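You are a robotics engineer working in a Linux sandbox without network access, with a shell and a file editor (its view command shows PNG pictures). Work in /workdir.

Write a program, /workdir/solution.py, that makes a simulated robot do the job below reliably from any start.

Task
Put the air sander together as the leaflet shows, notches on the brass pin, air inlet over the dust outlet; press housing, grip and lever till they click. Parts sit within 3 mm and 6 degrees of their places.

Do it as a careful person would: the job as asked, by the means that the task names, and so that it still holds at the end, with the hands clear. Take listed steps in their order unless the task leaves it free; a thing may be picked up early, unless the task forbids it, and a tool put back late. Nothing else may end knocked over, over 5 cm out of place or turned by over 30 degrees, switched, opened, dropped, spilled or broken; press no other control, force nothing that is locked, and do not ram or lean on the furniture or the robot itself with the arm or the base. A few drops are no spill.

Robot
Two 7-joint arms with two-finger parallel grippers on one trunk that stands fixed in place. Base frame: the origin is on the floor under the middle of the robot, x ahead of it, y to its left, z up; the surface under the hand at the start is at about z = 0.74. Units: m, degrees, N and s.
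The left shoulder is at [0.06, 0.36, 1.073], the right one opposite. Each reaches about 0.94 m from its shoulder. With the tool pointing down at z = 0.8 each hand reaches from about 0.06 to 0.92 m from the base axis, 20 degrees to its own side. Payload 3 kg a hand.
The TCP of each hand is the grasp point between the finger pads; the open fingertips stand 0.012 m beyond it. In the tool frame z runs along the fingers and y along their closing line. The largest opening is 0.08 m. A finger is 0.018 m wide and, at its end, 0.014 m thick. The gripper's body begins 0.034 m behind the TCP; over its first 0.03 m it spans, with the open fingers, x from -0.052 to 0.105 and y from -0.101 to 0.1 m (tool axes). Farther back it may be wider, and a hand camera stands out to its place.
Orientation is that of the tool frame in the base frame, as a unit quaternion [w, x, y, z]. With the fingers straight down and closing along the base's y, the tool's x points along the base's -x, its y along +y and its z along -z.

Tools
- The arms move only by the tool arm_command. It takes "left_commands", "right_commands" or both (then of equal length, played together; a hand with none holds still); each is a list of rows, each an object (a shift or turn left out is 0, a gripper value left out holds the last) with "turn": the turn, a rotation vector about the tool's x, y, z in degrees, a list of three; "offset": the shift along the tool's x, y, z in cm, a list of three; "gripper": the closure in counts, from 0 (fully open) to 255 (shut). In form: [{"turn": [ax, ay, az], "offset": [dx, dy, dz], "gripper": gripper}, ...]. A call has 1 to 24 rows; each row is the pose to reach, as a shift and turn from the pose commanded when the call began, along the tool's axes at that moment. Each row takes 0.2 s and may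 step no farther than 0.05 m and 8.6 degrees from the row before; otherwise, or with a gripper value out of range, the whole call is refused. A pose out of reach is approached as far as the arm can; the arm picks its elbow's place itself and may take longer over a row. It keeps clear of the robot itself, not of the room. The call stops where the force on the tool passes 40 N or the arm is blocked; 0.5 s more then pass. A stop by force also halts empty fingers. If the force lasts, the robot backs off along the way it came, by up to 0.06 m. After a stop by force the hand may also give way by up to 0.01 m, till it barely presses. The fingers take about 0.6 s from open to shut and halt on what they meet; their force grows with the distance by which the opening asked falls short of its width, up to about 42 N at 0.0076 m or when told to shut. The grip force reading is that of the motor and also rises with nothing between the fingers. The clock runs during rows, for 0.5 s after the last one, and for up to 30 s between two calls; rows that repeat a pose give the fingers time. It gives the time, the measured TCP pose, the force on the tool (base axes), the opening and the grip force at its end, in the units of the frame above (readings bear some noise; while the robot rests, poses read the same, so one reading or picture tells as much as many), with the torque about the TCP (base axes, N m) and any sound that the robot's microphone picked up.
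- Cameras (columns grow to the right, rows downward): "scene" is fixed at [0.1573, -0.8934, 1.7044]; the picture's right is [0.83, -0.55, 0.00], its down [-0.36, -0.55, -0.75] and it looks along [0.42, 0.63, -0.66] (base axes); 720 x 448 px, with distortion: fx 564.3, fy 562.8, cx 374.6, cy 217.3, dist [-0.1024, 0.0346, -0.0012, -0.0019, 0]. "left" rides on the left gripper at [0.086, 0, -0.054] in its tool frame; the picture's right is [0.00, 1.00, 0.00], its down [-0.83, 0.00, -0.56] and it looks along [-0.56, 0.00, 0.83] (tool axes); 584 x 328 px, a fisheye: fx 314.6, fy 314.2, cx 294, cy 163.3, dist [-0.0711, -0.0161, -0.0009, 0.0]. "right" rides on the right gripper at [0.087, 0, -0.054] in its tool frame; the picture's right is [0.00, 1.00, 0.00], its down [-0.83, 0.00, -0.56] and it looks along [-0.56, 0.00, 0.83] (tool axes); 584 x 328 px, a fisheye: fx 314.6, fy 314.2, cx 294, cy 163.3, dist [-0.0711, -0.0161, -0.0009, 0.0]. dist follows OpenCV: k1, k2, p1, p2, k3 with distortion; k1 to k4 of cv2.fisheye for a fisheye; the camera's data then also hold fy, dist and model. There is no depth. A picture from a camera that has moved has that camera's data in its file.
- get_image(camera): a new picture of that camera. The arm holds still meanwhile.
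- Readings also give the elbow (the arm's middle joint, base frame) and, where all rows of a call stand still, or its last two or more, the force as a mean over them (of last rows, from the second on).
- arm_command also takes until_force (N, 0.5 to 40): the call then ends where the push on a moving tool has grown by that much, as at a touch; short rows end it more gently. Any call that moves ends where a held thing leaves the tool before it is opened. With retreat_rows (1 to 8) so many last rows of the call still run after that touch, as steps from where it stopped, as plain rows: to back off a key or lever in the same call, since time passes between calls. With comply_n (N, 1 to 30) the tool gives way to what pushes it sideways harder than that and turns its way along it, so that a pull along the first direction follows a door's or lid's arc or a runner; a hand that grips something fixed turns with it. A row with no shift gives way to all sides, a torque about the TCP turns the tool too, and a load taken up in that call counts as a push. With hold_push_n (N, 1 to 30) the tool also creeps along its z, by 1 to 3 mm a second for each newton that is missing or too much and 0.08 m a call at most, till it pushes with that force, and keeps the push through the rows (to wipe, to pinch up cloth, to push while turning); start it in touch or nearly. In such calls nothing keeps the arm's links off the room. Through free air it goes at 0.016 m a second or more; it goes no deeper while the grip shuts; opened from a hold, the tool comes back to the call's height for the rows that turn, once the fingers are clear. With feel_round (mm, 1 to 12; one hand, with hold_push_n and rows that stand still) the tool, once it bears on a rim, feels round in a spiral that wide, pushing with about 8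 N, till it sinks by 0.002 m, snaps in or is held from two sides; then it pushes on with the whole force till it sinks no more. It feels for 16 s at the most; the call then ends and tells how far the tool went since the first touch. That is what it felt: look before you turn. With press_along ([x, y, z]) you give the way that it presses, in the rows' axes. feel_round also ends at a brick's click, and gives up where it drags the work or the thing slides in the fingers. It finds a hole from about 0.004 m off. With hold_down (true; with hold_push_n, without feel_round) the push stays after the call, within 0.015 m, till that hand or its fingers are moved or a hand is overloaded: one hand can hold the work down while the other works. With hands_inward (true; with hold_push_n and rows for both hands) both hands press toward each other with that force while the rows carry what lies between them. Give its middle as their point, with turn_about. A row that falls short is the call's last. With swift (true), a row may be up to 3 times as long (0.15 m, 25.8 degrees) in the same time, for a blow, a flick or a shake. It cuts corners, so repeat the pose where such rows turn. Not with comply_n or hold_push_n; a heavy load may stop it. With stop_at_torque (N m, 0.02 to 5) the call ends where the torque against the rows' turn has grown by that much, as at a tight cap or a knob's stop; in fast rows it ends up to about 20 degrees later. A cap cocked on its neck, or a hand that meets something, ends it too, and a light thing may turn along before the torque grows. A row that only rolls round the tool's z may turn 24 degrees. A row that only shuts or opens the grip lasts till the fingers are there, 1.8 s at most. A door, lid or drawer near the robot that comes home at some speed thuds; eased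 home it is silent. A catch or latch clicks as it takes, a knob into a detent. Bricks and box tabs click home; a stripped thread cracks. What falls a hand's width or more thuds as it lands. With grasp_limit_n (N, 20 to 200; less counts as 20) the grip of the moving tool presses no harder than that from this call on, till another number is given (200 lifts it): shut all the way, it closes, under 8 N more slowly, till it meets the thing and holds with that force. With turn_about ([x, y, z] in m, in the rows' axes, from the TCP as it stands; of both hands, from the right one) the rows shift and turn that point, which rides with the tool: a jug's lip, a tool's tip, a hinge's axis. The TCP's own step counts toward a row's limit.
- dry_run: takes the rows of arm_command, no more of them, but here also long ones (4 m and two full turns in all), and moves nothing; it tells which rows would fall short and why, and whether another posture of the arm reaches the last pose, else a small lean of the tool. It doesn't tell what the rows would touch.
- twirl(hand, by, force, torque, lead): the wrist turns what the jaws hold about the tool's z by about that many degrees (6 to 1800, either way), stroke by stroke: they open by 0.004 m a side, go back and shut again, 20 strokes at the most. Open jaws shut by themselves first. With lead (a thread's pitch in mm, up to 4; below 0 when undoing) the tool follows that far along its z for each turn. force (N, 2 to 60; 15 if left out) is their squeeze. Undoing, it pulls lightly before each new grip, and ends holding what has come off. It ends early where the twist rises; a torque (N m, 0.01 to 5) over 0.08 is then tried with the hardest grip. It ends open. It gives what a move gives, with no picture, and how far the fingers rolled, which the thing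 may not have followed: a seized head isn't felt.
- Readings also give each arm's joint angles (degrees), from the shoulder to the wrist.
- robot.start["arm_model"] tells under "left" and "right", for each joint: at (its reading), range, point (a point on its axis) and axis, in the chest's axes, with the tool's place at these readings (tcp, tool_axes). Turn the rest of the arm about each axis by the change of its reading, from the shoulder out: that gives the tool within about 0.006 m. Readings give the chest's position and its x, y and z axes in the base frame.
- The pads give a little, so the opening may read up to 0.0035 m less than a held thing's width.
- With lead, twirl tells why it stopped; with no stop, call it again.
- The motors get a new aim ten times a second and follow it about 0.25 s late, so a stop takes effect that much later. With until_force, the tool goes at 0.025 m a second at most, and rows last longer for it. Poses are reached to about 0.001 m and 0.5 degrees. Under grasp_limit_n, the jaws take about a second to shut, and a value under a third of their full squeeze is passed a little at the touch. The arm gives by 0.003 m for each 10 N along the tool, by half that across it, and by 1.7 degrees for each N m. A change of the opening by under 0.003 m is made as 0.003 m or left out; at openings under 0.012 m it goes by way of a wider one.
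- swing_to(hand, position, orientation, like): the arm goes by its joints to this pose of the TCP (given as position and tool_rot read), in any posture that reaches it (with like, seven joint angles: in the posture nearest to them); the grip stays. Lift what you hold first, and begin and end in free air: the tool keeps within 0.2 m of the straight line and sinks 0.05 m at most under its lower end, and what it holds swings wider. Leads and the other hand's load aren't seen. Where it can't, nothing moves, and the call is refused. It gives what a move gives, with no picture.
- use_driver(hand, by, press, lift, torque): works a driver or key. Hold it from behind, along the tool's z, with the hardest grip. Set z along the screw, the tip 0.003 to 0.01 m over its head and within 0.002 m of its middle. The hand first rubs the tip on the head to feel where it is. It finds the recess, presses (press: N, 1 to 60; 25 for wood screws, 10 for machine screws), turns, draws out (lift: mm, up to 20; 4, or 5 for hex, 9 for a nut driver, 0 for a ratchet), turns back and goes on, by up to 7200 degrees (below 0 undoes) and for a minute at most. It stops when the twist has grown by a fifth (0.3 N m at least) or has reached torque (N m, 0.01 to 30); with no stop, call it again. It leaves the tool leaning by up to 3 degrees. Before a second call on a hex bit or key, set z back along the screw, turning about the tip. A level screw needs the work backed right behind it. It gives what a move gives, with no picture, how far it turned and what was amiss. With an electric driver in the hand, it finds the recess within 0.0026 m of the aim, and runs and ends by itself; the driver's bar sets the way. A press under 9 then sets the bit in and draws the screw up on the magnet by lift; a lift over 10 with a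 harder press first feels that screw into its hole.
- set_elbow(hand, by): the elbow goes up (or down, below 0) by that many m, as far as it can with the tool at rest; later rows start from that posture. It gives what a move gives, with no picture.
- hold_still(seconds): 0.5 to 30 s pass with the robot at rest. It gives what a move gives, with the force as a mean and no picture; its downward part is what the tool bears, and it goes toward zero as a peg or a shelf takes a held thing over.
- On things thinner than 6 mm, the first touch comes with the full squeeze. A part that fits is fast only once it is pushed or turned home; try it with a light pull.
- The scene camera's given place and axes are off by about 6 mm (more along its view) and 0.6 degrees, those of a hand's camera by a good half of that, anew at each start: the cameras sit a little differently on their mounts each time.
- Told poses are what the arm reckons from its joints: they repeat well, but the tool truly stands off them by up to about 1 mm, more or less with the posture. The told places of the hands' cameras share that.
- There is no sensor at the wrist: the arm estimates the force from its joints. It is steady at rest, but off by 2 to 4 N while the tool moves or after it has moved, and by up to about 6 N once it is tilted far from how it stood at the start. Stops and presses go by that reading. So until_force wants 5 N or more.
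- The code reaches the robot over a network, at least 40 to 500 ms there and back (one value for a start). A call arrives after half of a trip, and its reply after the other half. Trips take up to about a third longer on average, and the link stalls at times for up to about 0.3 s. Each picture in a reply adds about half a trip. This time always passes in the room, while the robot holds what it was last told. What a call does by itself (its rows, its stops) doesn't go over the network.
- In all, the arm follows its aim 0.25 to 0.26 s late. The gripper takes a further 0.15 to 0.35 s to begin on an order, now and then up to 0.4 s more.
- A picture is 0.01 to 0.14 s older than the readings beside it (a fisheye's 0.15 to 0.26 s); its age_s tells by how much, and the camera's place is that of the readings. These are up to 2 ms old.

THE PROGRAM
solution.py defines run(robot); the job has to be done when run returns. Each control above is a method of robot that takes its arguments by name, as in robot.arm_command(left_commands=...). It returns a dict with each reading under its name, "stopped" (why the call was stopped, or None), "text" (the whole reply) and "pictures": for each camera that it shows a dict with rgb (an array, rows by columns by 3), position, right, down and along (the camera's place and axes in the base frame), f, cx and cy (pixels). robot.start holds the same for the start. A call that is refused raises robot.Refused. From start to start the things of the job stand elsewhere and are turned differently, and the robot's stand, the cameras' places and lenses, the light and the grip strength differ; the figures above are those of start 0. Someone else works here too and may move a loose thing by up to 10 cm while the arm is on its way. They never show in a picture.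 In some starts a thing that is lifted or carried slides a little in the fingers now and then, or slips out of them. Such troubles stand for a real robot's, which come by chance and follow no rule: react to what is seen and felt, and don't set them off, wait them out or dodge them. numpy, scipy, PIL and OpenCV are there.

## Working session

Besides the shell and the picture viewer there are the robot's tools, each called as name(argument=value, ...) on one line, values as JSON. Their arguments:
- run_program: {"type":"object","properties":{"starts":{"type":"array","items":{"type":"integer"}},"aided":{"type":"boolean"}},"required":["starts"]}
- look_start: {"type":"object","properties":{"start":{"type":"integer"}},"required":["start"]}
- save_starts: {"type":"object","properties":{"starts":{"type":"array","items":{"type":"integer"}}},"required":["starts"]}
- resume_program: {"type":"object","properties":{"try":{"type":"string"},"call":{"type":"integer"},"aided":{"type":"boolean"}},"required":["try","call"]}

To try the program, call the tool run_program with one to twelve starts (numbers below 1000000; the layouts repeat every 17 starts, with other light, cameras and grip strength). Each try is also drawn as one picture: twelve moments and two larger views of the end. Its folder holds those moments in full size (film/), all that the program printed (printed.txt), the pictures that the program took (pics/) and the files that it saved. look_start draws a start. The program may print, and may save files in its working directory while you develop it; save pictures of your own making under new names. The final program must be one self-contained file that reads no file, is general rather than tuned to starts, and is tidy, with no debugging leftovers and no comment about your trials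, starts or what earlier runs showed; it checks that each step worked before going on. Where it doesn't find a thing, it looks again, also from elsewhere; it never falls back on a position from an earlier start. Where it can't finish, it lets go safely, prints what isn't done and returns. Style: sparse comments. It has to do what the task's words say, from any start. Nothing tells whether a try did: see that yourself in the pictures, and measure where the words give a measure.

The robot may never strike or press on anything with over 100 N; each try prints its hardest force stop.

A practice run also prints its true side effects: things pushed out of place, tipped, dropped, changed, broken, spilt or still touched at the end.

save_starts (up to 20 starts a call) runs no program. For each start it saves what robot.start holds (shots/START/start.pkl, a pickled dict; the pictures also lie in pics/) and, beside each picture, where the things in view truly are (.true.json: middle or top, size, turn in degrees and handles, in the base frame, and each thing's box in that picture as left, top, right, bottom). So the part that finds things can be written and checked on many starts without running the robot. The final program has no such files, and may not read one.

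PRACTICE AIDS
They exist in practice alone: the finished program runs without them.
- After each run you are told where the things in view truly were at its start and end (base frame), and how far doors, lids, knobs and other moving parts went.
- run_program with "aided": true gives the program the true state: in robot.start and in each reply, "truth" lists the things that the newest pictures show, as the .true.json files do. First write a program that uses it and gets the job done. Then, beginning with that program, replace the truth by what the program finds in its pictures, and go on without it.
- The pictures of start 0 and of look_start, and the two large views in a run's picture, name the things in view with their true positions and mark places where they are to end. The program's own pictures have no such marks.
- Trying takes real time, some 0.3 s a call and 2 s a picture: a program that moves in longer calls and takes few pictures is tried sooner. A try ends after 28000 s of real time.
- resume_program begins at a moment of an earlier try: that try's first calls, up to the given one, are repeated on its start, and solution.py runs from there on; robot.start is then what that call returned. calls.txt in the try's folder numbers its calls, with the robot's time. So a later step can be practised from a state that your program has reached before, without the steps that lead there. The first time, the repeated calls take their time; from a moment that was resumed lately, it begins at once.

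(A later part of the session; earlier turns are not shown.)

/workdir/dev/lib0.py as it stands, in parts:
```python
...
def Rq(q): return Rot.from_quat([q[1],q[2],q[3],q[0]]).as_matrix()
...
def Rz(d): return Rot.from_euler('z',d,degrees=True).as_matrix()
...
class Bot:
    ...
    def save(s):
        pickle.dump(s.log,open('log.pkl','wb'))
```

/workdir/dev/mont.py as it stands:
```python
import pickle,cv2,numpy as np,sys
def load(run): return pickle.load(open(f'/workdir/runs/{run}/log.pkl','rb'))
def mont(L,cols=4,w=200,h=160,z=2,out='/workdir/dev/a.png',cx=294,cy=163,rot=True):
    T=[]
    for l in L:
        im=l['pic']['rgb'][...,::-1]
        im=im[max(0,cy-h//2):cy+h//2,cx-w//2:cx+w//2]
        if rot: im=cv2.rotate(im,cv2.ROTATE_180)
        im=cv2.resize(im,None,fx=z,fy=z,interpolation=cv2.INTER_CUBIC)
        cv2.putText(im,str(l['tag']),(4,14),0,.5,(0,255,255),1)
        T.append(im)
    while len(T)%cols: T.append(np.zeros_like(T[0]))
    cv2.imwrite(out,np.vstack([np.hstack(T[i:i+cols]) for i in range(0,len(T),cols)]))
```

View /workdir/runs/004_start0/film.png

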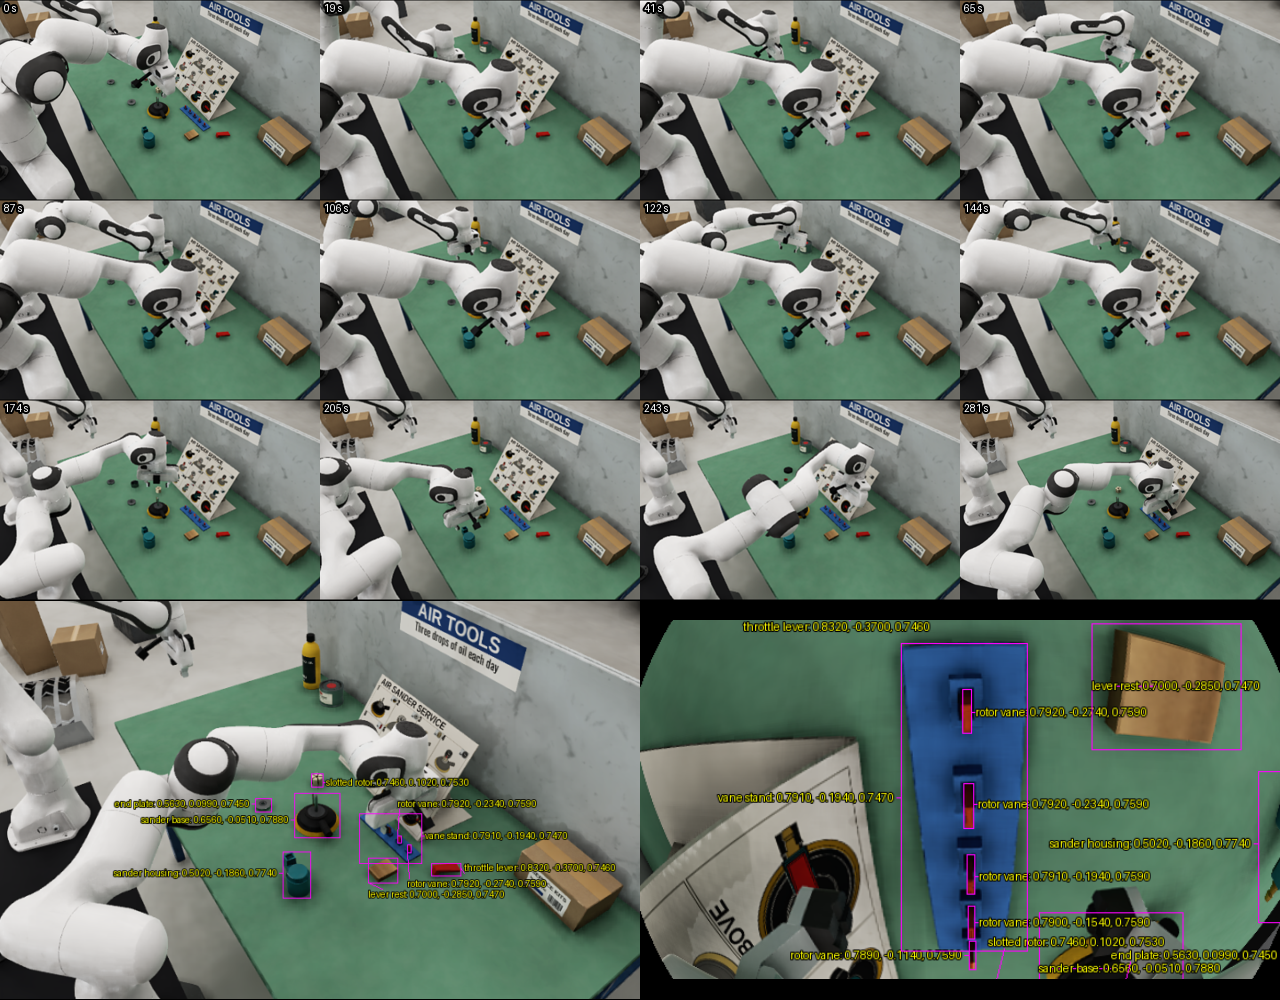

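```bash
cd /workdir; ls -l --time-style=full-iso runs/004_start0 runs/004_start0/pics/*.png | awk '{print $7,$9}' | sed -n '1,16p;48,60p'; ls runs/004_start0/film; python3 - <<'E'
import pickle,numpy as np
for s in range(17):
    st=pickle.load(open(f'shots/{s}/start.pkl','rb'))
    o=[]
    for h in('left','right'):
        p=st['pictures'][h]
        from scipy.spatial.transform import Rotation as Rot
        q=st[h+'_tool_rot'];R=Rot.from_quat([q[1],q[2],q[3],q[0]]).as_matrix()
        o.append(f"{(R.T@(p['position']-st[h+'_position'])*1000).round(1)} {(R.T@p['along']).round(3)} f{p['f']} {p['cx']} {p['cy']} {p['dist'][:2]} {p['rgb'].shape[:2]}")
    print(s,*o)
E
```

```text
00:00:00.000000000 runs/004_start0/pics/000_left.png
00:00:00.000000000 runs/004_start0/pics/000_right.png
00:00:00.000000000 runs/004_start0/pics/000_scene.png
00:00:00.000000000 runs/004_start0/pics/007_left.png
00:00:00.000000000 runs/004_start0/pics/013_left.png
00:00:00.000000000 runs/004_start0/pics/019_left.png
00:00:00.000000000 runs/004_start0/pics/025_left.png
00:00:00.000000000 runs/004_start0/pics/031_left.png
00:00:00.000000000 runs/004_start0/pics/037_left.png
00:00:00.000000000 runs/004_start0/pics/043_left.png
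00:00:00.000000000 runs/004_start0/pics/049_left.png
00:00:00.000000000 runs/004_start0/pics/055_left.png
00:00:00.000000000 runs/004_start0/pics/061_left.png
00:00:00.000000000 runs/004_start0/pics/067_left.png
00:00:00.000000000 runs/004_start0/pics/073_left.png
00:00:00.000000000 runs/004_start0/pics/079_left.png
20:08:40.322573189 film
00:00:00.000000000 film.png
20:08:32.010572886 log.pkl
20:08:31.986542134 pics
20:08:09.247822370 printed.txt
20:05:44.912132813 solution.py
00_0s.png
01_19s.png
02_41s.png
03_65s.png
04_87s.png
05_106s.png
06_122s.png
07_144s.png
08_174s.png
09_205s.png
10_243s.png
11_281s.png
0 [ 86.2   0.3 -54.1] [-0.561 -0.002  0.828] f314.6 294.0 163.3 [-0.0711 -0.0161] (328, 584) [ 87.    1.4 -53.5] [-0.561 -0.002  0.828] f314.6 294.0 163.3 [-0.0711 -0.0161] (328, 584)
1 [ 86.5  -0.1 -53.9] [-0.564  0.001  0.826] f314.6 294.0 163.3 [-0.0711 -0.0161] (328, 584) [ 86.9   1.  -53. ] [-0.563  0.     0.827] f314.6 294.0 163.3 [-0.0711 -0.0161] (328, 584)
2 [ 86.5   0.3 -54.4] [-0.563  0.     0.827] f314.6 294.0 163.3 [-0.0711 -0.0161] (328, 584) [ 87.7   1.  -53.1] [-0.562 -0.001  0.827] f314.6 294.0 163.3 [-0.0711 -0.0161] (328, 584)
3 [ 86.6  -0.1 -53.9] [-0.562  0.     0.827] f314.6 294.0 163.3 [-0.0711 -0.0161] (328, 584) [ 87.  -1. -53.] [-0.562  0.     0.827] f314.6 294.0 163.3 [-0.0711 -0.0161] (328, 584)
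4 [ 86.8  -0.2 -53.9] [-0.561 -0.001  0.828] f314.6 294.0 163.3 [-0.0711 -0.0161] (328, 584) [ 86.7  -1.3 -53. ] [-0.562 -0.001  0.827] f314.6 294.0 163.3 [-0.0711 -0.0161] (328, 584)
5 [ 86.5  -0.2 -53.9] [-0.562  0.001  0.827] f314.6 294.0 163.3 [-0.0711 -0.0161] (328, 584) [ 85.5  -0.5 -52.8] [-0.562  0.     0.827] f314.6 294.0 163.3 [-0.0711 -0.0161] (328, 584)
6 [ 86.8   0.  -53.9] [-0.563  0.     0.827] f314.6 294.0 163.3 [-0.0711 -0.0161] (328, 584) [ 86.8  -0.8 -53.2] [-0.562  0.001  0.827] f314.6 294.0 163.3 [-0.0711 -0.0161] (328, 584)
7 [ 86.8   0.3 -53.9] [-0.563  0.002  0.827] f314.6 294.0 163.3 [-0.0711 -0.0161] (328, 584) [ 87.6  -0.  -53.3] [-0.561  0.002  0.828] f314.6 294.0 163.3 [-0.0711 -0.0161] (328, 584)
8 [ 86.6  -0.6 -54. ] [-0.562 -0.     0.827] f314.6 294.0 163.3 [-0.0711 -0.0161] (328, 584) [ 84.5   0.4 -51.9] [-0.561 -0.     0.828] f314.6 294.0 163.3 [-0.0711 -0.0161] (328, 584)
9 [ 86.9   0.2 -54.1] [-0.561 -0.002  0.828] f314.6 294.0 163.3 [-0.0711 -0.0161] (328, 584) [ 88.2  -0.3 -53.2] [-0.561 -0.002  0.828] f314.6 294.0 163.3 [-0.0711 -0.0161] (328, 584)
10 [ 86.9  -0.1 -54.2] [-0.562 -0.     0.827] f314.6 294.0 163.3 [-0.0711 -0.0161] (328, 584) [ 86.   -0.9 -53.4] [-0.562  0.001  0.827] f314.6 294.0 163.3 [-0.0711 -0.0161] (328, 584)
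11 [ 86.8   0.2 -54.1] [-0.564 -0.001  0.826] f314.6 294.0 163.3 [-0.0711 -0.0161] (328, 584) [ 87.3  -0.7 -53. ] [-0.563 -0.001  0.827] f314.6 294.0 163.3 [-0.0711 -0.0161] (328, 584)
12 [ 86.7  -0.2 -53.9] [-0.564 -0.     0.826] f314.6 294.0 163.3 [-0.0711 -0.0161] (328, 584) [ 85.6   0.6 -53.1] [-0.564 -0.001  0.826] f314.6 294.0 163.3 [-0.0711 -0.0161] (328, 584)
13 [ 86.6   0.1 -53.7] [-0.562  0.     0.827] f314.6 294.0 163.3 [-0.0711 -0.0161] (328, 584) [ 86.6   1.4 -53. ] [-0.562 -0.     0.827] f314.6 294.0 163.3 [-0.0711 -0.0161] (328, 584)
14 [ 86.6   0.1 -53.8] [-0.562 -0.001  0.828] f314.6 294.0 163.3 [-0.0711 -0.0161] (328, 584) [ 85.7  -0.3 -53.3] [-0.561 -0.001  0.828] f314.6 294.0 163.3 [-0.0711 -0.0161] (328, 584)
15 [ 86.6   0.3 -54. ] [-0.561 -0.001  0.828] f314.6 294.0 163.3 [-0.0711 -0.0161] (328, 584) [ 87.8  -0.1 -53.3] [-0.562 -0.     0.828] f314.6 294.0 163.3 [-0.0711 -0.0161] (328, 584)
16 [ 86.7  -0.1 -54.3] [-0.563 -0.001  0.826] f314.6 294.0 163.3 [-0.0711 -0.0161] (328, 584) [ 85.5   0.3 -53.1] [-0.564 -0.001  0.826] f314.6 294.0 163.3 [-0.0711 -0.0161] (328, 584)
```

```bash
cd /workdir; python3 - <<'E'
import cv2,numpy as np
for nm,rng in (('a',range(0,9)),('b',range(9,17))):
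    T=[]
    for s in rng:
        im=np.hstack([cv2.rotate(cv2.imread(f'shots/{s}/pics/000_{h}.png'),cv2.ROTATE_180) for h in('left','right')])
        T.append(cv2.resize(im,None,fx=.75,fy=.75,interpolation=cv2.INTER_AREA))
    if len(T)%2:T.append(T[0]*0)
    cv2.imwrite(f'dev/{nm}.png',np.vstack([np.hstack(T[i:i+2]) for i in range(0,len(T),2)]))
E
```

```text
(no output)
```

View /workdir/dev/a.png

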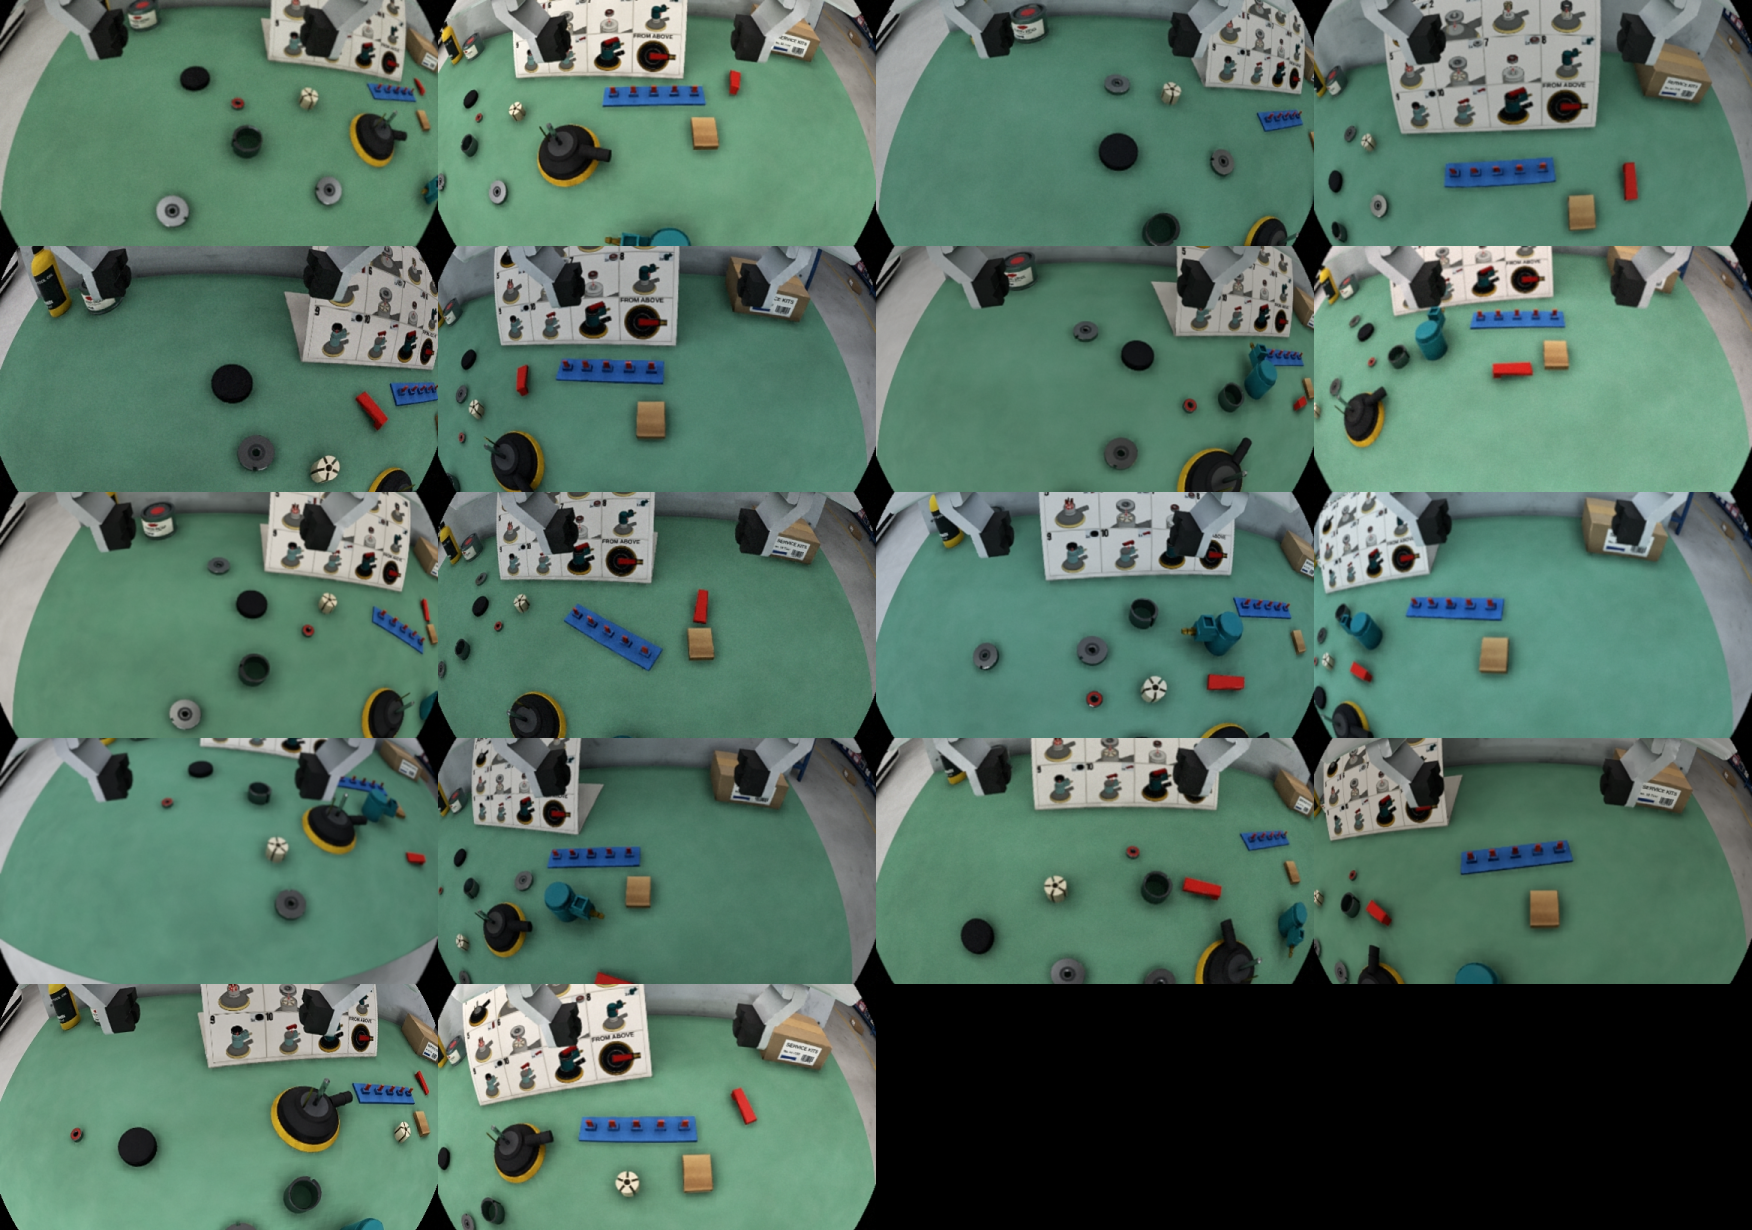

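```bash
cd /workdir/dev; python3 -c "
from mont import *
from lib0 import *
L=load('004_start0')
for l in L:
    h=l['cam'];s=l['state'];p=l['pic']
    R=Rq(s[h+'_tool_rot']); R=Rot.from_matrix(R).as_matrix()
    C=np.stack([p['right'],p['down'],p['along']],1)
    print(l['tag'],h,(R.T@(p['position']-s[h+'_position'])*1000).round(1),(Rot.from_matrix(R.T@C).as_euler('ZYX',degrees=True)).round(2), p['age_s'])
print(L[0]['truth'])
"
```

```text
end plate left [ 86.7  -0.2 -54.1] [ 9.008e+01  5.000e-02 -3.422e+01] 0.167
end plate left [ 86.3  -0.4 -54. ] [ 9.010e+01 -5.000e-02 -3.418e+01] 0.168
end plate left [ 86.4   0.3 -54.3] [ 90.05   0.   -34.34] 0.174
end plate left [ 86.5  -0.4 -53.7] [ 9.008e+01  5.000e-02 -3.420e+01] 0.153
motor cylinder left [ 87.   -0.1 -54.3] [ 9.005e+01 -2.000e-02 -3.415e+01] 0.167
motor cylinder left [ 86.4  -0.5 -53.9] [ 9.003e+01 -7.000e-02 -3.424e+01] 0.179
motor cylinder left [ 86.7  -0.1 -54.3] [ 90.03  -0.   -34.2 ] 0.162
motor cylinder left [ 86.4   0.  -53.9] [ 90.06  -0.   -34.13] 0.184
slotted rotor left [ 86.7   0.1 -54.2] [ 9.009e+01 -1.000e-02 -3.409e+01] 0.165
slotted rotor left [ 86.6   0.3 -53.9] [ 9.012e+01 -3.000e-02 -3.420e+01] 0.174
slotted rotor left [ 86.4   0.4 -54.2] [ 9.013e+01  4.000e-02 -3.424e+01] 0.173
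slotted rotor left [ 86.7  -0.3 -54.2] [ 90.16   0.   -34.18] 0.172
ball bearing left [ 86.5  -0.3 -54.3] [ 9.005e+01 -1.000e-02 -3.415e+01] 0.165
ball bearing left [ 86.2   0.3 -54.3] [ 9.011e+01 -4.000e-02 -3.411e+01] 0.181
ball bearing left [ 86.4   0.4 -54. ] [ 9.014e+01  3.000e-02 -3.425e+01] 0.153
ball bearing left [ 86.5  -0.2 -53.9] [ 9.012e+01 -2.000e-02 -3.418e+01] 0.161
palm grip left [ 86.6   0.  -54.3] [ 9.009e+01 -4.000e-02 -3.408e+01] 0.156
palm grip left [ 86.6   0.3 -54.2] [ 9.013e+01 -4.000e-02 -3.415e+01] 0.179
palm grip left [ 86.9   0.1 -54. ] [ 9.006e+01 -3.000e-02 -3.427e+01] 0.163
palm grip left [ 86.8  -0.1 -54.6] [ 9.008e+01  1.000e-02 -3.407e+01] 0.172
base right [ 86.4   1.2 -52.9] [ 9.012e+01  7.000e-02 -3.411e+01] 0.182
base right [ 87.    1.5 -52.9] [ 9.010e+01 -7.000e-02 -3.416e+01] 0.19
base right [ 87.7  -0.2 -53.1] [ 9.007e+01 -1.000e-02 -3.421e+01] 0.194
base right [ 87.8  -0.9 -53. ] [ 9.001e+01  1.000e-02 -3.428e+01] 0.186
housing right [ 86.8   1.6 -52.9] [ 90.14   0.14 -34.27] 0.197
housing right [ 86.9   1.3 -53.3] [ 9.007e+01  2.000e-02 -3.421e+01] 0.191
housing right [ 88.1  -0.4 -53.1] [ 9.007e+01  2.000e-02 -3.429e+01] 0.198
housing right [ 85.4   0.5 -52.9] [ 9.003e+01  1.000e-02 -3.424e+01] 0.206
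throttle lever right [ 86.    1.4 -53. ] [ 9.008e+01  1.000e-02 -3.420e+01] 0.186
throttle lever right [ 86.9   1.4 -52.8] [ 9.009e+01 -4.000e-02 -3.419e+01] 0.202
throttle lever right [ 88.   -0.3 -53.2] [ 90.06   0.   -34.26] 0.209
throttle lever right [ 87.2  -1.3 -53.3] [ 9.011e+01  3.000e-02 -3.423e+01] 0.192
lever rest right [ 87.    1.4 -53.1] [ 9.010e+01 -2.000e-02 -3.415e+01] 0.189
lever rest right [ 86.4   1.7 -52.9] [ 9.000e+01 -4.000e-02 -3.412e+01] 0.183
lever rest right [ 87.1   1.3 -53. ] [ 9.006e+01 -9.000e-02 -3.415e+01] 0.201
lever rest right [ 86.6   1.6 -53. ] [ 90.07   0.   -34.1 ] 0.201
vane right [ 86.6   1.4 -53.2] [ 9.009e+01  7.000e-02 -3.419e+01] 0.183
vane right [ 86.8   1.3 -52.7] [ 9.008e+01  1.000e-02 -3.421e+01] 0.184
vane right [ 88.1  -0.3 -52.8] [ 9.002e+01 -5.000e-02 -3.424e+01] 0.21
vane right [ 85.3   0.2 -52.9] [ 9.009e+01  1.000e-02 -3.418e+01] 0.186
[{'name': 'sander base', 'centre': [0.656, -0.051, 0.788], 'size': [0.148, 0.125, 0.097], 'yaw': -99.0, 'tilt': 0, 'foot_top_z': [0.74, 0.837]}, {'name': 'end plate', 'centre': [0.563, 0.099, 0.745], 'size': [0.048, 0.048, 0.01], 'yaw': -100.0, 'tilt': 0, 'foot_top_z': [0.74, 0.75]}, {'name': 'end plate', 'centre': [0.541, 0.342, 0.745], 'size': [0.048, 0.048, 0.01], 'yaw': 62.0, 'tilt': 0, 'foot_top_z': [0.74, 0.75]}, {'name': 'motor cylinder', 'centre': [0.654, 0.23, 0.753], 'size': [0.048, 0.048, 0.026], 'yaw': -79.0, 'tilt': 0, 'foot_top_z': [0.74, 0.766]}, {'name': 'slotted rotor', 'centre': [0.746, 0.102, 0.753], 'size': [0.034, 0.034, 0.026], 'yaw': -36.0, 'tilt': 0, 'foot_top_z': [0.74, 0.766]}, {'name': 'rotor vane', 'centre': [0.789, -0.114, 0.759], 'size': [0.01, 0.003, 0.025], 'yaw': -89.0, 'tilt': 0, 'foot_top_z': [0.746, 0.771]}, {'name': 'rotor vane', 'centre': [0.79, -0.154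, 0.759], 'size': [0.01, 0.003, 0.025], 'yaw': -89.0, 'tilt': 0, 'foot_top_z': [0.746, 0.771]}, {'name': 'rotor vane', 'centre': [0.791, -0.194, 0.759], 'size': [0.01, 0.003, 0.025], 'yaw': -89.0, 'tilt': 0, 'foot_top_z': [0.746, 0.771]}, {'name': 'rotor vane', 'centre': [0.792, -0.234, 0.759], 'size': [0.01, 0.003, 0.025], 'yaw': -89.0, 'tilt': 0, 'foot_top_z': [0.746, 0.771]}, {'name': 'rotor vane', 'centre': [0.792, -0.274, 0.759], 'size': [0.01, 0.003, 0.025], 'yaw': -89.0, 'tilt': 0, 'foot_top_z': [0.746, 0.771]}, {'name': 'ball bearing', 'centre': [0.737, 0.24, 0.744], 'size': [0.024, 0.024, 0.009], 'yaw': 42.0, 'tilt': 0, 'foot_top_z': [0.74, 0.749]}, {'name': 'sander housing', 'centre': [0.502, -0.186, 0.774], 'size': [0.115, 0.058, 0.068], 'yaw': 83.0, 'tilt': 0, 'foot_top_z': [0.74, 0.808]}, {'name': 'palm grip', 'centre': [0.802, 0.321, 0.749], 'size': [0.059, 0.059, 0.018], 'yaw': 60.0, 'tilt': 0, 'foot_top_z': [0.74, 0.758]}, {'name': 'throttle lever', 'centre': [0.832, -0.37, 0.746], 'size': [0.07, 0.026, 0.023], 'yaw': 162.0, 'tilt': 14, 'foot_top_z': [0.726, 0.766]}, {'name': 'vane stand', 'centre': [0.791, -0.194, 0.747], 'size': [0.203, 0.048, 0.015], 'yaw': -89.0, 'tilt': 0, 'foot_top_z': [0.74, 0.755]}, {'name': 'leaflet', 'centre': [0.947, -0.052, 0.873], 'size': [0.42, 0.193, 0.265], 'yaw': -94.0, 'tilt': 0, 'foot_top_z': [0.74, 1.005]}]
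```

```bash
cd /workdir/dev; cat > v0.py <<'E'
from mont import *
from lib0 import *
from scipy.optimize import least_squares
from scipy import ndimage as ndi
RC0=Rot.from_euler('ZYX',[90,0,-34.2],degrees=True).as_matrix()
class V:
    def __init__(s,l,told=False):
        p=l['pic'];h=l['cam'];s.p=p
        s.im=p['rgb'].astype(np.float32)
        s.Rc=Rot.from_matrix(np.stack([p['right'],p['down'],p['along']],1)).as_matrix()
        s.Rt=s.Rc@RC0.T
        s.t=np.array(l['state'][h+'_position'])
        s.C0=np.array(p['position']) if told else s.t+s.Rt@np.array([.0865,0,-.054])
        s.cal=np.zeros(6)
    def pose(s,cal=None):
        cal=s.cal if cal is None else cal
        return s.C0+s.Rt@cal[:3], s.Rc@Rot.from_rotvec(cal[3:6]).as_matrix()
    def proj(s,P,cal=None):
        C,R=s.pose(cal);q=(np.asarray(P)-C)@R;p=s.p
        r=np.hypot(q[...,0],q[...,1])+1e-12;th=np.arctan2(r,q[...,2]);k=p['dist'];t2=th*th
        d=th*(1+t2*(k[0]+t2*(k[1]+t2*(k[2]+t2*k[3]))))/r
        return np.stack([p['f']*d*q[...,0]+p['cx'],p['fy']*d*q[...,1]+p['cy']],-1)
    def samp(s,uv,im=None):
        im=s.im if im is None else im
        sh=uv.shape[:-1];u=uv.reshape(-1,sh[-1],2).astype(np.float32)
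        return cv2.remap(im,u[...,0],u[...,1],cv2.INTER_CUBIC,borderMode=cv2.BORDER_REPLICATE).reshape(sh+(-1,))
    def ortho(s,c,yaw,half=.03,res=.0001,ax=None):
        g=np.arange(-half,half+res/2,res);X,Y=np.meshgrid(g,-g)
        R=Rz(yaw) if ax is None else ax
        P=np.array(c)+X[...,None]*R[:,0]+Y[...,None]*R[:,1]
        return s.samp(s.proj(P))
def circ(c,r,n=90):
    a=np.arange(n)*2*np.pi/n
    P=np.array(c)+r*np.stack([np.cos(a),np.sin(a),0*a],1);N=np.stack([np.cos(a),np.sin(a),0*a],1)
    return P,N
def edges(v,P,N,w,rng):
    uv=v.proj(P);T=np.cross([0,0,1.],N);t=v.proj(P+T*1e-4)-uv;t/=np.linalg.norm(t,axis=1)[:,None]
    n=np.stack([t[:,1],-t[:,0]],1);n*=np.sign(((v.proj(P+N*1e-4)-uv)*n).sum(1))[:,None]
    s=np.arange(-rng-3,rng+3.01,.5)
    pr=sum(v.samp(uv[:,None]+s[None,:,None]*n[:,None]+k*t[:,None]) for k in(-1,0,1))@np.array(w)/3
    g=-ndi.gaussian_filter1d(pr,1.6,axis=1,order=1)*2
    i=6+g[:,6:-6].argmax(1);k=np.arange(len(P));a,b,c=g[k,i-1],g[k,i],g[k,i+1]
    o=s[i]+.5*np.clip(.5*(a-c)/np.minimum(a-2*b+c,-1e-6),-1,1)
    return uv+o[:,None]*n,n,b
def grid(im,half,res,step=.005):
    im=np.clip(im[...,::-1],0,255).astype(np.uint8).copy();n=im.shape[0]
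    for k in np.arange(-int(half/step),int(half/step)+1):
        x=int(round((half+k*step)/res))
        for j in np.arange(-int(half/step),int(half/step)+1):
            y=int(round((half+j*step)/res)); cv2.drawMarker(im,(x,y),(0,255,255) if k or j else (0,0,255),0,5)
    return im
E
cat > b1.py <<'E'
from v0 import *
L=load('004_start0')
GR=(.5,-1,.5)
items=[([0,1,2,3],[.563,.099,.75],.024,GR),([4,5,6,7],[.654,.23,.766],.024,GR),([9,10,11],[.746,.102,.766],.017,(.5,.3,.2)),([13,14,15],[.737,.24,.749],.0108,(1,-.6,-.4))]
for told in (False,True):
    Vs=[V(l,told) for l in L]
    x=np.r_[np.zeros(6),np.concatenate([np.r_[c,r] for _,c,r,_ in items])]
    for rng in (12,8,4,2,2):
        obs=[]
        for j,(ids,_,_,w) in enumerate(items):
            for i in ids:
                Vs[i].cal=x[:6];q=x[6+4*j:10+4*j]
                e,n,b=edges(Vs[i],*circ(q[:3],q[3]),w,rng)
                ok=b>.3*np.median(b)
                if j==2: ok&=(circ(q[:3],q[3])[1]@Vs[i].Rt[:,0]<.2)
                obs.append((j,i,e,n,ok))
        def res(x):
            return np.concatenate([(((Vs[i].proj(circ(x[6+4*j:9+4*j],x[9+4*j])[0],x[:6])-e)*n).sum(1))[ok] for j,i,e,n,ok in obs]+[x[:3]/.003*.5,x[3:6]/.006*.5])
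        r=least_squares(res,x,loss='cauchy',f_scale=.4,x_scale=1e-3);x=r.x
    print('told',told,'cal',(x[:3]*1000).round(2),np.degrees(x[3:6]).round(2),'med',np.median(abs(r.fun)))
    print((x[6:].reshape(-1,4)*1000).round(2))
    if not told: np.save('calL.npy',x)
E
python3 b1.py
```

```text
told False cal [-3.45 -1.4  -1.03] [1.16 0.01 0.27] med 0.2913278843344644
[[562.94  99.65 748.98  25.16]
 [653.73 230.48 765.71  25.06]
 [746.05 101.97 765.46  17.91]
 [736.79 240.38 749.18  10.69]]
told True cal [-16.39  -4.31  18.66] [ 1.04  1.68 -1.97] med 0.26710638697506567
[[563.21  99.39 749.11  20.79]
 [653.81 230.27 764.11  20.76]
 [746.26 101.96 763.96  14.86]
 [737.14 240.25 749.1    8.86]]
```

```bash
cd /workdir/dev; cat > lib1.py <<'E'
import numpy as np, cv2, pickle, math, os, time
from scipy.spatial.transform import Rotation as Rot
def Rq(q): return Rot.from_quat([q[1],q[2],q[3],q[0]]).as_matrix()
def Rz(d): return Rot.from_euler('z',d,degrees=True).as_matrix()
def Ry(d): return Rot.from_euler('y',d,degrees=True).as_matrix()
def Rx(d): return Rot.from_euler('x',d,degrees=True).as_matrix()
DOWN=np.diag([-1.,1,-1])
def wrap(a): return (a+180)%360-180
def down(yaw=0,pitch=0,roll=0): return Rz(yaw)@Ry(pitch)@Rx(roll)@DOWN
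def split(R):
    z=-R[:,2]; ax=np.cross([0,0,1.],z); s=np.linalg.norm(ax)
    tilt=ax/max(s,1e-12)*math.atan2(s,z[2])
    M=Rot.from_rotvec(-tilt).as_matrix()@R@DOWN
    return math.degrees(math.atan2(M[1,0],M[0,0])),tilt
def join(yaw,tilt): return Rot.from_rotvec(tilt).as_matrix()@Rz(yaw)@DOWN
CAM=np.array([.0865,0,-.054]); ALONG=np.array([-.562,0,.827])
SH={'left':np.array([.06,.36,1.073]),'right':np.array([.06,-.36,1.073])}
def mid(h,p,R):
    w=p-.207*R[:,2]-SH[h]
    return math.degrees(math.atan2(w[1],w[0]))+(45 if h=='right' else -45)
def reach(h,p,R):
    w=p-.207*R[:,2]-SH[h]; a=w@R[:,2]; b=np.linalg.norm(w-a*R[:,2])
    return math.hypot(a,b-.088)
class Bot:
    def __init__(s,robot):
        s.r=robot; s.last=robot.start; s.n=0; s.log=[]; s.calls=[]
    def pose(s,h):
        return np.array(s.last[h+'_position'],float),Rq(s.last[h+'_tool_rot'])
    def cmd(s,h,rows,**k):
        s.last=s.r.arm_command(**{h+'_commands':rows},**k)
        s.calls.append((h,rows,k,{a:b for a,b in s.last.items() if a not in('pictures','truth')}))
        return s.last
    def move(s,h,p,R=None,grip=None,step=.045,settle=1,**k):
        p0,R0=s.pose(h); p=np.array(p,float)
        if R is None: R=R0
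        (y0,t0),(y1,t1)=split(R0),split(R)
        m0,m1=mid(h,p0,R0),mid(h,p,R)
        y0=m0+wrap(y0-m0);y1=m1+wrap(y1-m1)
        if abs(y1-m1)>158 or reach(h,p,R)>.712: print('UNREACH',p,y1-m1,reach(h,p,R)); return None
        n=max(1,math.ceil(np.linalg.norm(p-p0)/step),math.ceil(math.hypot(y1-y0,math.degrees(np.linalg.norm(t1-t0)))/8.0))
        m=min(n,21)
        rows=[]
        for i in range(1,m+1):
            u=i/n
            rows.append({'offset':[float(a) for a in R0.T@(p-p0)*100*u],'turn':[float(a) for a in Rot.from_matrix(R0.T@join(y0+u*(y1-y0),t0+u*(t1-t0))).as_rotvec(degrees=True)]})
        if grip is not None:
            for r in rows: r['gripper']=grip
        if m==n: rows+=[rows[-1]]*settle
        o=s.cmd(h,rows,**k)
        if m<n and not o['stopped']: return s.move(h,p,R,grip,step,settle,**k)
        if o['stopped']: print('stopped',o['stopped'])
        return o
    def go(s,h,p,R,z=.92):
        p=np.array(p,float)
        if reach(h,p,R)>.712 or abs(wrap(split(R)[0]-mid(h,p,R)))>155: print('skip',p); return None
        p0,_=s.pose(h)
        if p0[2]<z-.002: s.move(h,[p0[0],p0[1],z],settle=0)
        if p[2]<z-.002: s.move(h,[p[0],p[1],z],R,settle=0)
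        return s.move(h,p,R)
    def grip(s,h,w,n=1,**k):
        return s.cmd(h,[{'gripper':int(round(255*(1-w/.08)))}]*n,**k)
    def shot(s,c,tag=''):
        o=s.r.get_image(camera=c)
        pic=o['pictures'][c]
        s.log.append(dict(tag=tag,cam=c,pic=pic,truth=o.get('truth'),img={k:v for k,v in o.items() if k not in('pictures','truth')},state={k:v for k,v in s.last.items() if k not in('pictures','truth','arm_model')}))
        return pic
    def aim(s,target,dist,yaw=0,pitch=0,off=(0,0)):
        R=down(yaw,pitch)
        return np.array(target)-R@(CAM+ALONG*dist+off[0]*np.array([0,1,0])+off[1]*np.array([-.827,0,-.562])),R
    def save(s):
        pickle.dump(s.log,open('log.pkl','wb'));pickle.dump(s.calls,open('calls.pkl','wb'))
def truth(o):
    T={}
    for t in o['truth']: T.setdefault(t['name'],[]).append(t)
    return T
PARK={'left':[.35,.5,1.05],'right':[.35,-.5,1.05]}
E
cat > ex3.py <<'E'
def run(robot):
    b=Bot(robot); T=truth(robot.start)
    t=T['sander base'][0]; c=np.array(t['centre'])-Rz(t['yaw'])@[.0115,0,0]; c[2]=.78
    rng=np.random.default_rng(1)
    for h in PARK: b.move(h,PARK[h],down())
    for h in ('left','right'):
        sg=1 if h=='right' else -1
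        for yaw,z,dx,dy,pitch in [(0,.87,0,0,0),(0,1.0,0,0,0),(0,.9,.0,.08,0),(0,.9,0,-.08,0),(0,.9,-.06,0,0),(-70,.87,0,0,0),(-70,.95,.03,.03,0),(70,.87,0,0,0),(70,.95,.03,-.03,0),(140,.87,0,0,0),(140,.95,0,0,0),(200,.88,0,0,0),(0,.88,-.04,0,-25),(90,.88,-.04,0,-25),(90,.88,.03,0,20),(0,.87,0,0,0)]:
            R=down(sg*yaw,pitch); p=c+Rz(sg*yaw)@[dx,dy,0]; p[2]=z
            if b.go(h,p,R,z=.87): b.shot(h,'base')
        if h=='left':
            o=b.shot(h,'base'); print(b.log[-1]['img'])
            for d in ([.0002,0,0],[.0002,0,0],[.0005,0,0],[-.0005,0,0],[-.0002,0,0],[0,.0002,0],[0,.0005,0],[0,-.0005,0],[0,-.0002,0],[0,0,.0003],[0,0,-.0003],[0,0,0],[0,0,0]):
                o=b.cmd(h,[{'offset':[x*100 for x in d]}]); print(d,o[h+'_position'],o[h+'_tool_rot'],o[h+'_force'])
                b.shot(h,'small')
        b.go(h,PARK[h],down(),z=1.)
    b.save()
E
cat lib1.py ex3.py > ../solution.py
```

```text
(no output)
```

run_program(starts=[0,3,9], aided=true)

```text
start 0: the program ran to its end; ended at 129 s after 99 calls; force stops 0; side effects: none; picture: runs/005_start0/film.png
truly, at the start (base frame, m): sander base middle [0.656, -0.051, 0.788], turned -99.0 degrees; end plate middle [0.563, 0.099, 0.745], turned -100.0 degrees; end plate middle [0.541, 0.342, 0.745], turned 62.0 degrees; motor cylinder middle [0.654, 0.23, 0.753], turned -79.0 degrees; slotted rotor middle [0.746, 0.102, 0.753], turned -36.0 degrees; rotor vane middle [0.789, -0.114, 0.759], turned -89.0 degrees; rotor vane middle [0.79, -0.154, 0.759], turned -89.0 degrees; rotor vane middle [0.791, -0.194, 0.759], turned -89.0 degrees; rotor vane middle [0.792, -0.234, 0.759], turned -89.0 degrees; rotor vane middle [0.792, -0.274, 0.759], turned -89.0 degrees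; ball bearing middle [0.737, 0.24, 0.744], turned 42.0 degrees; sander housing middle [0.502, -0.186, 0.774], turned 83.0 degrees; palm grip middle [0.802, 0.321, 0.749], turned 60.0 degrees; throttle lever middle [0.832, -0.37, 0.746], turned 162.0 degrees; lever rest middle [0.7, -0.285, 0.747], turned -90.0 degrees; vane stand middle [0.791, -0.194, 0.747], turned -89.0 degrees
truly, at the end (base frame, m): sander base middle [0.656, -0.051, 0.788], turned -99.0 degrees; end plate middle [0.563, 0.099, 0.745], turned -100.0 degrees; end plate middle [0.541, 0.342, 0.745], turned 62.0 degrees; motor cylinder middle [0.654, 0.23, 0.753], turned -79.0 degrees; slotted rotor middle [0.746, 0.102, 0.753], turned -36.0 degrees; rotor vane middle [0.789, -0.114, 0.759], turned -89.0 degrees; rotor vane middle [0.791, -0.194, 0.759], turned -89.0 degrees; rotor vane middle [0.792, -0.234, 0.759], turned -89.0 degrees; rotor vane middle [0.792, -0.274, 0.759], turned -89.0 degrees; ball bearing middle [0.737, 0.24, 0.744], turned 42.0 degrees; sander housing middle [0.502, -0.186, 0.774], turned 83.0 degrees; palm grip middle [0.802, 0.321, 0.749], turned 60.0 degrees; throttle lever middle [0.832, -0.37, 0.746], turned 162.0 degrees
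{'stopped': None, 'text': 'taken', 'taken': ''}
[0.0002, 0, 0] [0.6583, -0.0391, 0.8693] [-0.001, -0.001, 1.0, 0.0] [-0.4, 0.6, -0.2]
[0.0002, 0, 0] [0.6583, -0.0391, 0.8693] [-0.001, -0.001, 1.0, 0.0] [-0.4, 0.6, -0.3]
[0.0005, 0, 0] [0.6566, -0.0397, 0.8694] [-0.001, -0.001, 1.0, 0.0] [-0.9, 0.9, -0.8]
[-0.0005, 0, 0] [0.6578, -0.0405, 0.8692] [-0.001, -0.001, 1.0, 0.0] [-0.8, 1.3, -0.4]
[-0.0002, 0, 0] [0.6584, -0.0392, 0.8695] [-0.001, -0.001, 1.0, 0.0] [-0.9, 1.4, -0.5]
[0, 0.0002, 0] [0.6584, -0.0393, 0.8695] [-0.001, -0.001, 1.0, 0.0] [-1.0, 1.5, -0.6]
[0, 0.0005, 0] [0.6584, -0.0393, 0.8695] [-0.001, -0.001, 1.0, 0.0] [-0.9, 1.5, -0.5]
[0, -0.0005, 0] [0.6584, -0.0393, 0.8695] [-0.001, -0.001, 1.0, 0.0] [-0.8, 1.5, -0.5]
[0, -0.0002, 0] [0.6584, -0.0393, 0.8695] [-0.001, -0.001, 1.0, 0.0] [-0.8, 1.6, -0.5]
[0, 0, 0.0003] [0.6584, -0.0393, 0.8695] [-0.001, -0.001, 1.0, 0.0] [-0.8, 1.4, -0.6]
[0, 0, -0.0003] [0.6584, -0.0393, 0.8695] [-0.001, -0.001, 1.0, 0.0] [-0.9, 1.7, -0.5]
[0, 0, 0] [0.6584, -0.0393, 0.8695] [-0.001, -0.001, 1.0, 0.0] [-0.9, 1.4, -0.5]
[0, 0, 0] [0.6584, -0.0393, 0.8695] [-0.001, -0.001, 1.0, 0.0] [-0.8, 1.6, -0.4]

start 3: the program ran to its end; ended at 113 s after 95 calls; force stops 0; side effects: none; picture: runs/005_start3/film.png
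truly, at the start (base frame, m): sander base middle [0.507, 0.096, 0.788], turned -49.0 degrees; end plate middle [0.799, 0.305, 0.745], turned -41.0 degrees; end plate middle [0.566, 0.25, 0.745], turned -25.0 degrees; motor cylinder middle [0.646, 0.044, 0.753], turned 97.0 degrees; slotted rotor middle [0.485, 0.319, 0.753], turned 104.0 degrees; rotor vane middle [0.751, -0.129, 0.759], turned -89.0 degrees; rotor vane middle [0.751, -0.169, 0.759], turned -89.0 degrees; rotor vane middle [0.751, -0.209, 0.759], turned -89.0 degrees; rotor vane middle [0.752, -0.249, 0.759], turned -89.0 degrees; rotor vane middle [0.752, -0.289, 0.759], turned -89.0 degrees; ball bearing middle [0.639, 0.131, 0.744], turned 48.0 degrees; sander housing middle [0.7, -0.041, 0.774], turned -4.0 degrees; palm grip middle [0.741, 0.211, 0.749], turned -156.0 degrees; throttle lever middle [0.614, -0.205, 0.746], turned 101.0 degrees; lever rest middle [0.65, -0.285, 0.747], turned -90.0 degrees; vane stand middle [0.751, -0.209, 0.747], turned -89.0 degrees
truly, at the end (base frame, m): sander base middle [0.507, 0.096, 0.788], turned -49.0 degrees; end plate middle [0.799, 0.305, 0.745], turned -41.0 degrees; end plate middle [0.566, 0.25, 0.745], turned -25.0 degrees; motor cylinder middle [0.646, 0.044, 0.753], turned 97.0 degrees; slotted rotor middle [0.485, 0.319, 0.753], turned 104.0 degrees; rotor vane middle [0.751, -0.129, 0.759], turned -89.0 degrees; rotor vane middle [0.751, -0.209, 0.759], turned -89.0 degrees; rotor vane middle [0.752, -0.249, 0.759], turned -89.0 degrees; rotor vane middle [0.752, -0.289, 0.759], turned -89.0 degrees; ball bearing middle [0.639, 0.131, 0.744], turned 48.0 degrees; sander housing middle [0.7, -0.041, 0.774], turned -4.0 degrees;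 palm grip middle [0.741, 0.211, 0.749], turned -156.0 degrees; throttle lever middle [0.614, -0.205, 0.746], turned 101.0 degrees
{'stopped': None, 'text': 'taken', 'taken': ''}
[0.0002, 0, 0] [0.4995, 0.1053, 0.8697] [0.001, -0.002, 1.0, -0.001] [0.8, 0.9, -1.1]
[0.0002, 0, 0] [0.4994, 0.1053, 0.8697] [0.001, -0.002, 1.0, -0.001] [0.6, 0.6, -1.2]
[0.0005, 0, 0] [0.498, 0.1055, 0.8698] [0.001, -0.002, 1.0, -0.001] [0.8, 1.2, -0.5]
[-0.0005, 0, 0] [0.4993, 0.1054, 0.8697] [0.001, -0.002, 1.0, -0.001] [0.1, 0.9, -1.0]
[-0.0002, 0, 0] [0.4989, 0.1053, 0.87] [0.001, -0.002, 1.0, -0.001] [0.6, 1.0, -0.6]
[0, 0.0002, 0] [0.4989, 0.1053, 0.87] [0.001, -0.002, 1.0, -0.001] [0.7, 1.0, -0.4]
[0, 0.0005, 0] [0.4989, 0.1053, 0.87] [0.001, -0.002, 1.0, -0.001] [0.5, 1.0, -0.6]
[0, -0.0005, 0] [0.4989, 0.1053, 0.87] [0.001, -0.002, 1.0, -0.001] [0.6, 0.9, -0.4]
[0, -0.0002, 0] [0.4989, 0.1053, 0.87] [0.001, -0.002, 1.0, -0.001] [0.5, 0.9, -0.5]
[0, 0, 0.0003] [0.4989, 0.1053, 0.87] [0.001, -0.002, 1.0, -0.001] [0.5, 1.1, -0.4]
[0, 0, -0.0003] [0.4989, 0.1053, 0.87] [0.001, -0.002, 1.0, -0.001] [0.7, 1.0, -0.5]
[0, 0, 0] [0.4989, 0.1053, 0.87] [0.001, -0.002, 1.0, -0.001] [0.6, 1.1, -0.4]
[0, 0, 0] [0.4989, 0.1053, 0.87] [0.001, -0.002, 1.0, -0.001] [0.4, 0.9, -0.4]
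skip [0.49945532 0.10467916 0.87      ]
skip [0.5379067  0.08674899 0.95      ]

start 9: the program ran to its end; ended at 102 s after 95 calls; force stops 0; side effects: none; picture: runs/005_start9/film.png
truly, at the start (base frame, m): sander base middle [0.531, -0.077, 0.788], turned -85.0 degrees; end plate middle [0.503, 0.184, 0.745], turned 126.0 degrees; end plate middle [0.411, 0.241, 0.745], turned 82.0 degrees; motor cylinder middle [0.691, -0.043, 0.753], turned -9.0 degrees; slotted rotor middle [0.669, 0.117, 0.753], turned 26.0 degrees; rotor vane middle [0.689, -0.188, 0.759], turned -88.0 degrees; rotor vane middle [0.69, -0.228, 0.759], turned -88.0 degrees; rotor vane middle [0.692, -0.268, 0.759], turned -88.0 degrees; rotor vane middle [0.693, -0.308, 0.759], turned -88.0 degrees; rotor vane middle [0.695, -0.348, 0.759], turned -88.0 degrees; ball bearing middle [0.576, 0.246, 0.744], turned -126.0 degrees; sander housing middle [0.572, -0.234, 0.774], turned 130.0 degrees; palm grip middle [0.583, 0.08, 0.749], turned 148.0 degrees; throttle lever middle [0.777, -0.31, 0.746], turned -13.0 degrees; lever rest middle [0.6, -0.335, 0.747], turned -90.0 degrees; vane stand middle [0.692, -0.268, 0.747], turned -88.0 degrees
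truly, at the end (base frame, m): sander base middle [0.531, -0.077, 0.788], turned -85.0 degrees; end plate middle [0.503, 0.184, 0.745], turned 126.0 degrees; end plate middle [0.411, 0.241, 0.745], turned 82.0 degrees; motor cylinder middle [0.691, -0.043, 0.753], turned -9.0 degrees; slotted rotor middle [0.669, 0.117, 0.753], turned 26.0 degrees; rotor vane middle [0.689, -0.188, 0.759], turned -88.0 degrees; rotor vane middle [0.692, -0.268, 0.759], turned -88.0 degrees; rotor vane middle [0.693, -0.308, 0.759], turned -88.0 degrees; rotor vane middle [0.695, -0.348, 0.759], turned -88.0 degrees; ball bearing middle [0.576, 0.246, 0.744], turned -126.0 degrees; sander housing middle [0.572, -0.234, 0.774], turned 130.0 degrees; palm grip middle [0.583, 0.08, 0.749], turned 148.0 degrees; throttle lever middle [0.777, -0.31, 0.746], turned -13.0 degrees; lever rest middle [0.6, -0.335, 0.747], turned -90.0 degrees
skip [ 0.52999771 -0.06554376  0.87      ]
skip [ 0.51206753 -0.02709238  0.95      ]
{'stopped': None, 'text': 'taken', 'taken': ''}
[0.0002, 0, 0] [0.5301, -0.0651, 0.8705] [-0.001, -0.002, 1.0, 0.002] [1.5, -1.2, 2.2]
[0.0002, 0, 0] [0.5301, -0.0651, 0.8706] [-0.001, -0.002, 1.0, 0.002] [1.5, -1.3, 2.2]
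[0.0005, 0, 0] [0.5294, -0.0654, 0.8704] [-0.001, -0.002, 1.0, 0.002] [0.4, -1.1, 1.1]
[-0.0005, 0, 0] [0.5303, -0.065, 0.8703] [-0.001, -0.002, 1.0, 0.002] [0.4, -3.2, 0.4]
[-0.0002, 0, 0] [0.5303, -0.0651, 0.8703] [-0.001, -0.002, 1.0, 0.002] [0.5, -3.3, 0.4]
[0, 0.0002, 0] [0.5303, -0.0651, 0.8703] [-0.001, -0.002, 1.0, 0.002] [0.5, -3.3, 0.4]
[0, 0.0005, 0] [0.5303, -0.0651, 0.8703] [-0.001, -0.002, 1.0, 0.002] [0.4, -3.2, 0.3]
[0, -0.0005, 0] [0.5303, -0.0651, 0.8703] [-0.001, -0.002, 1.0, 0.002] [0.5, -3.3, 0.2]
[0, -0.0002, 0] [0.5303, -0.0651, 0.8703] [-0.001, -0.002, 1.0, 0.002] [0.5, -3.3, 0.3]
[0, 0, 0.0003] [0.5303, -0.0651, 0.8703] [-0.001, -0.002, 1.0, 0.002] [0.5, -3.3, 0.4]
[0, 0, -0.0003] [0.5303, -0.0651, 0.8703] [-0.001, -0.002, 1.0, 0.002] [0.6, -3.4, 0.2]
[0, 0, 0] [0.5303, -0.0651, 0.8703] [-0.001, -0.002, 1.0, 0.002] [0.5, -3.3, 0.3]
[0, 0, 0] [0.5303, -0.0651, 0.8703] [-0.001, -0.002, 1.0, 0.002] [0.5, -3.3, 0.4]
```

```bash
cd /workdir/dev; python3 -c "
from mont import *
L=load('005_start3')
print(len(L))
mont([L[i] for i in (0,1,2,4,5,7,12,13,14)],w=584,h=326,z=1.1,cols=3)
L2=load('005_start9')
mont([L[0],L[12],L2[5],L2[-4]],w=260,h=240,z=3.4,cols=2,out='b.png',cy=200)
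"
```

```text
44
```

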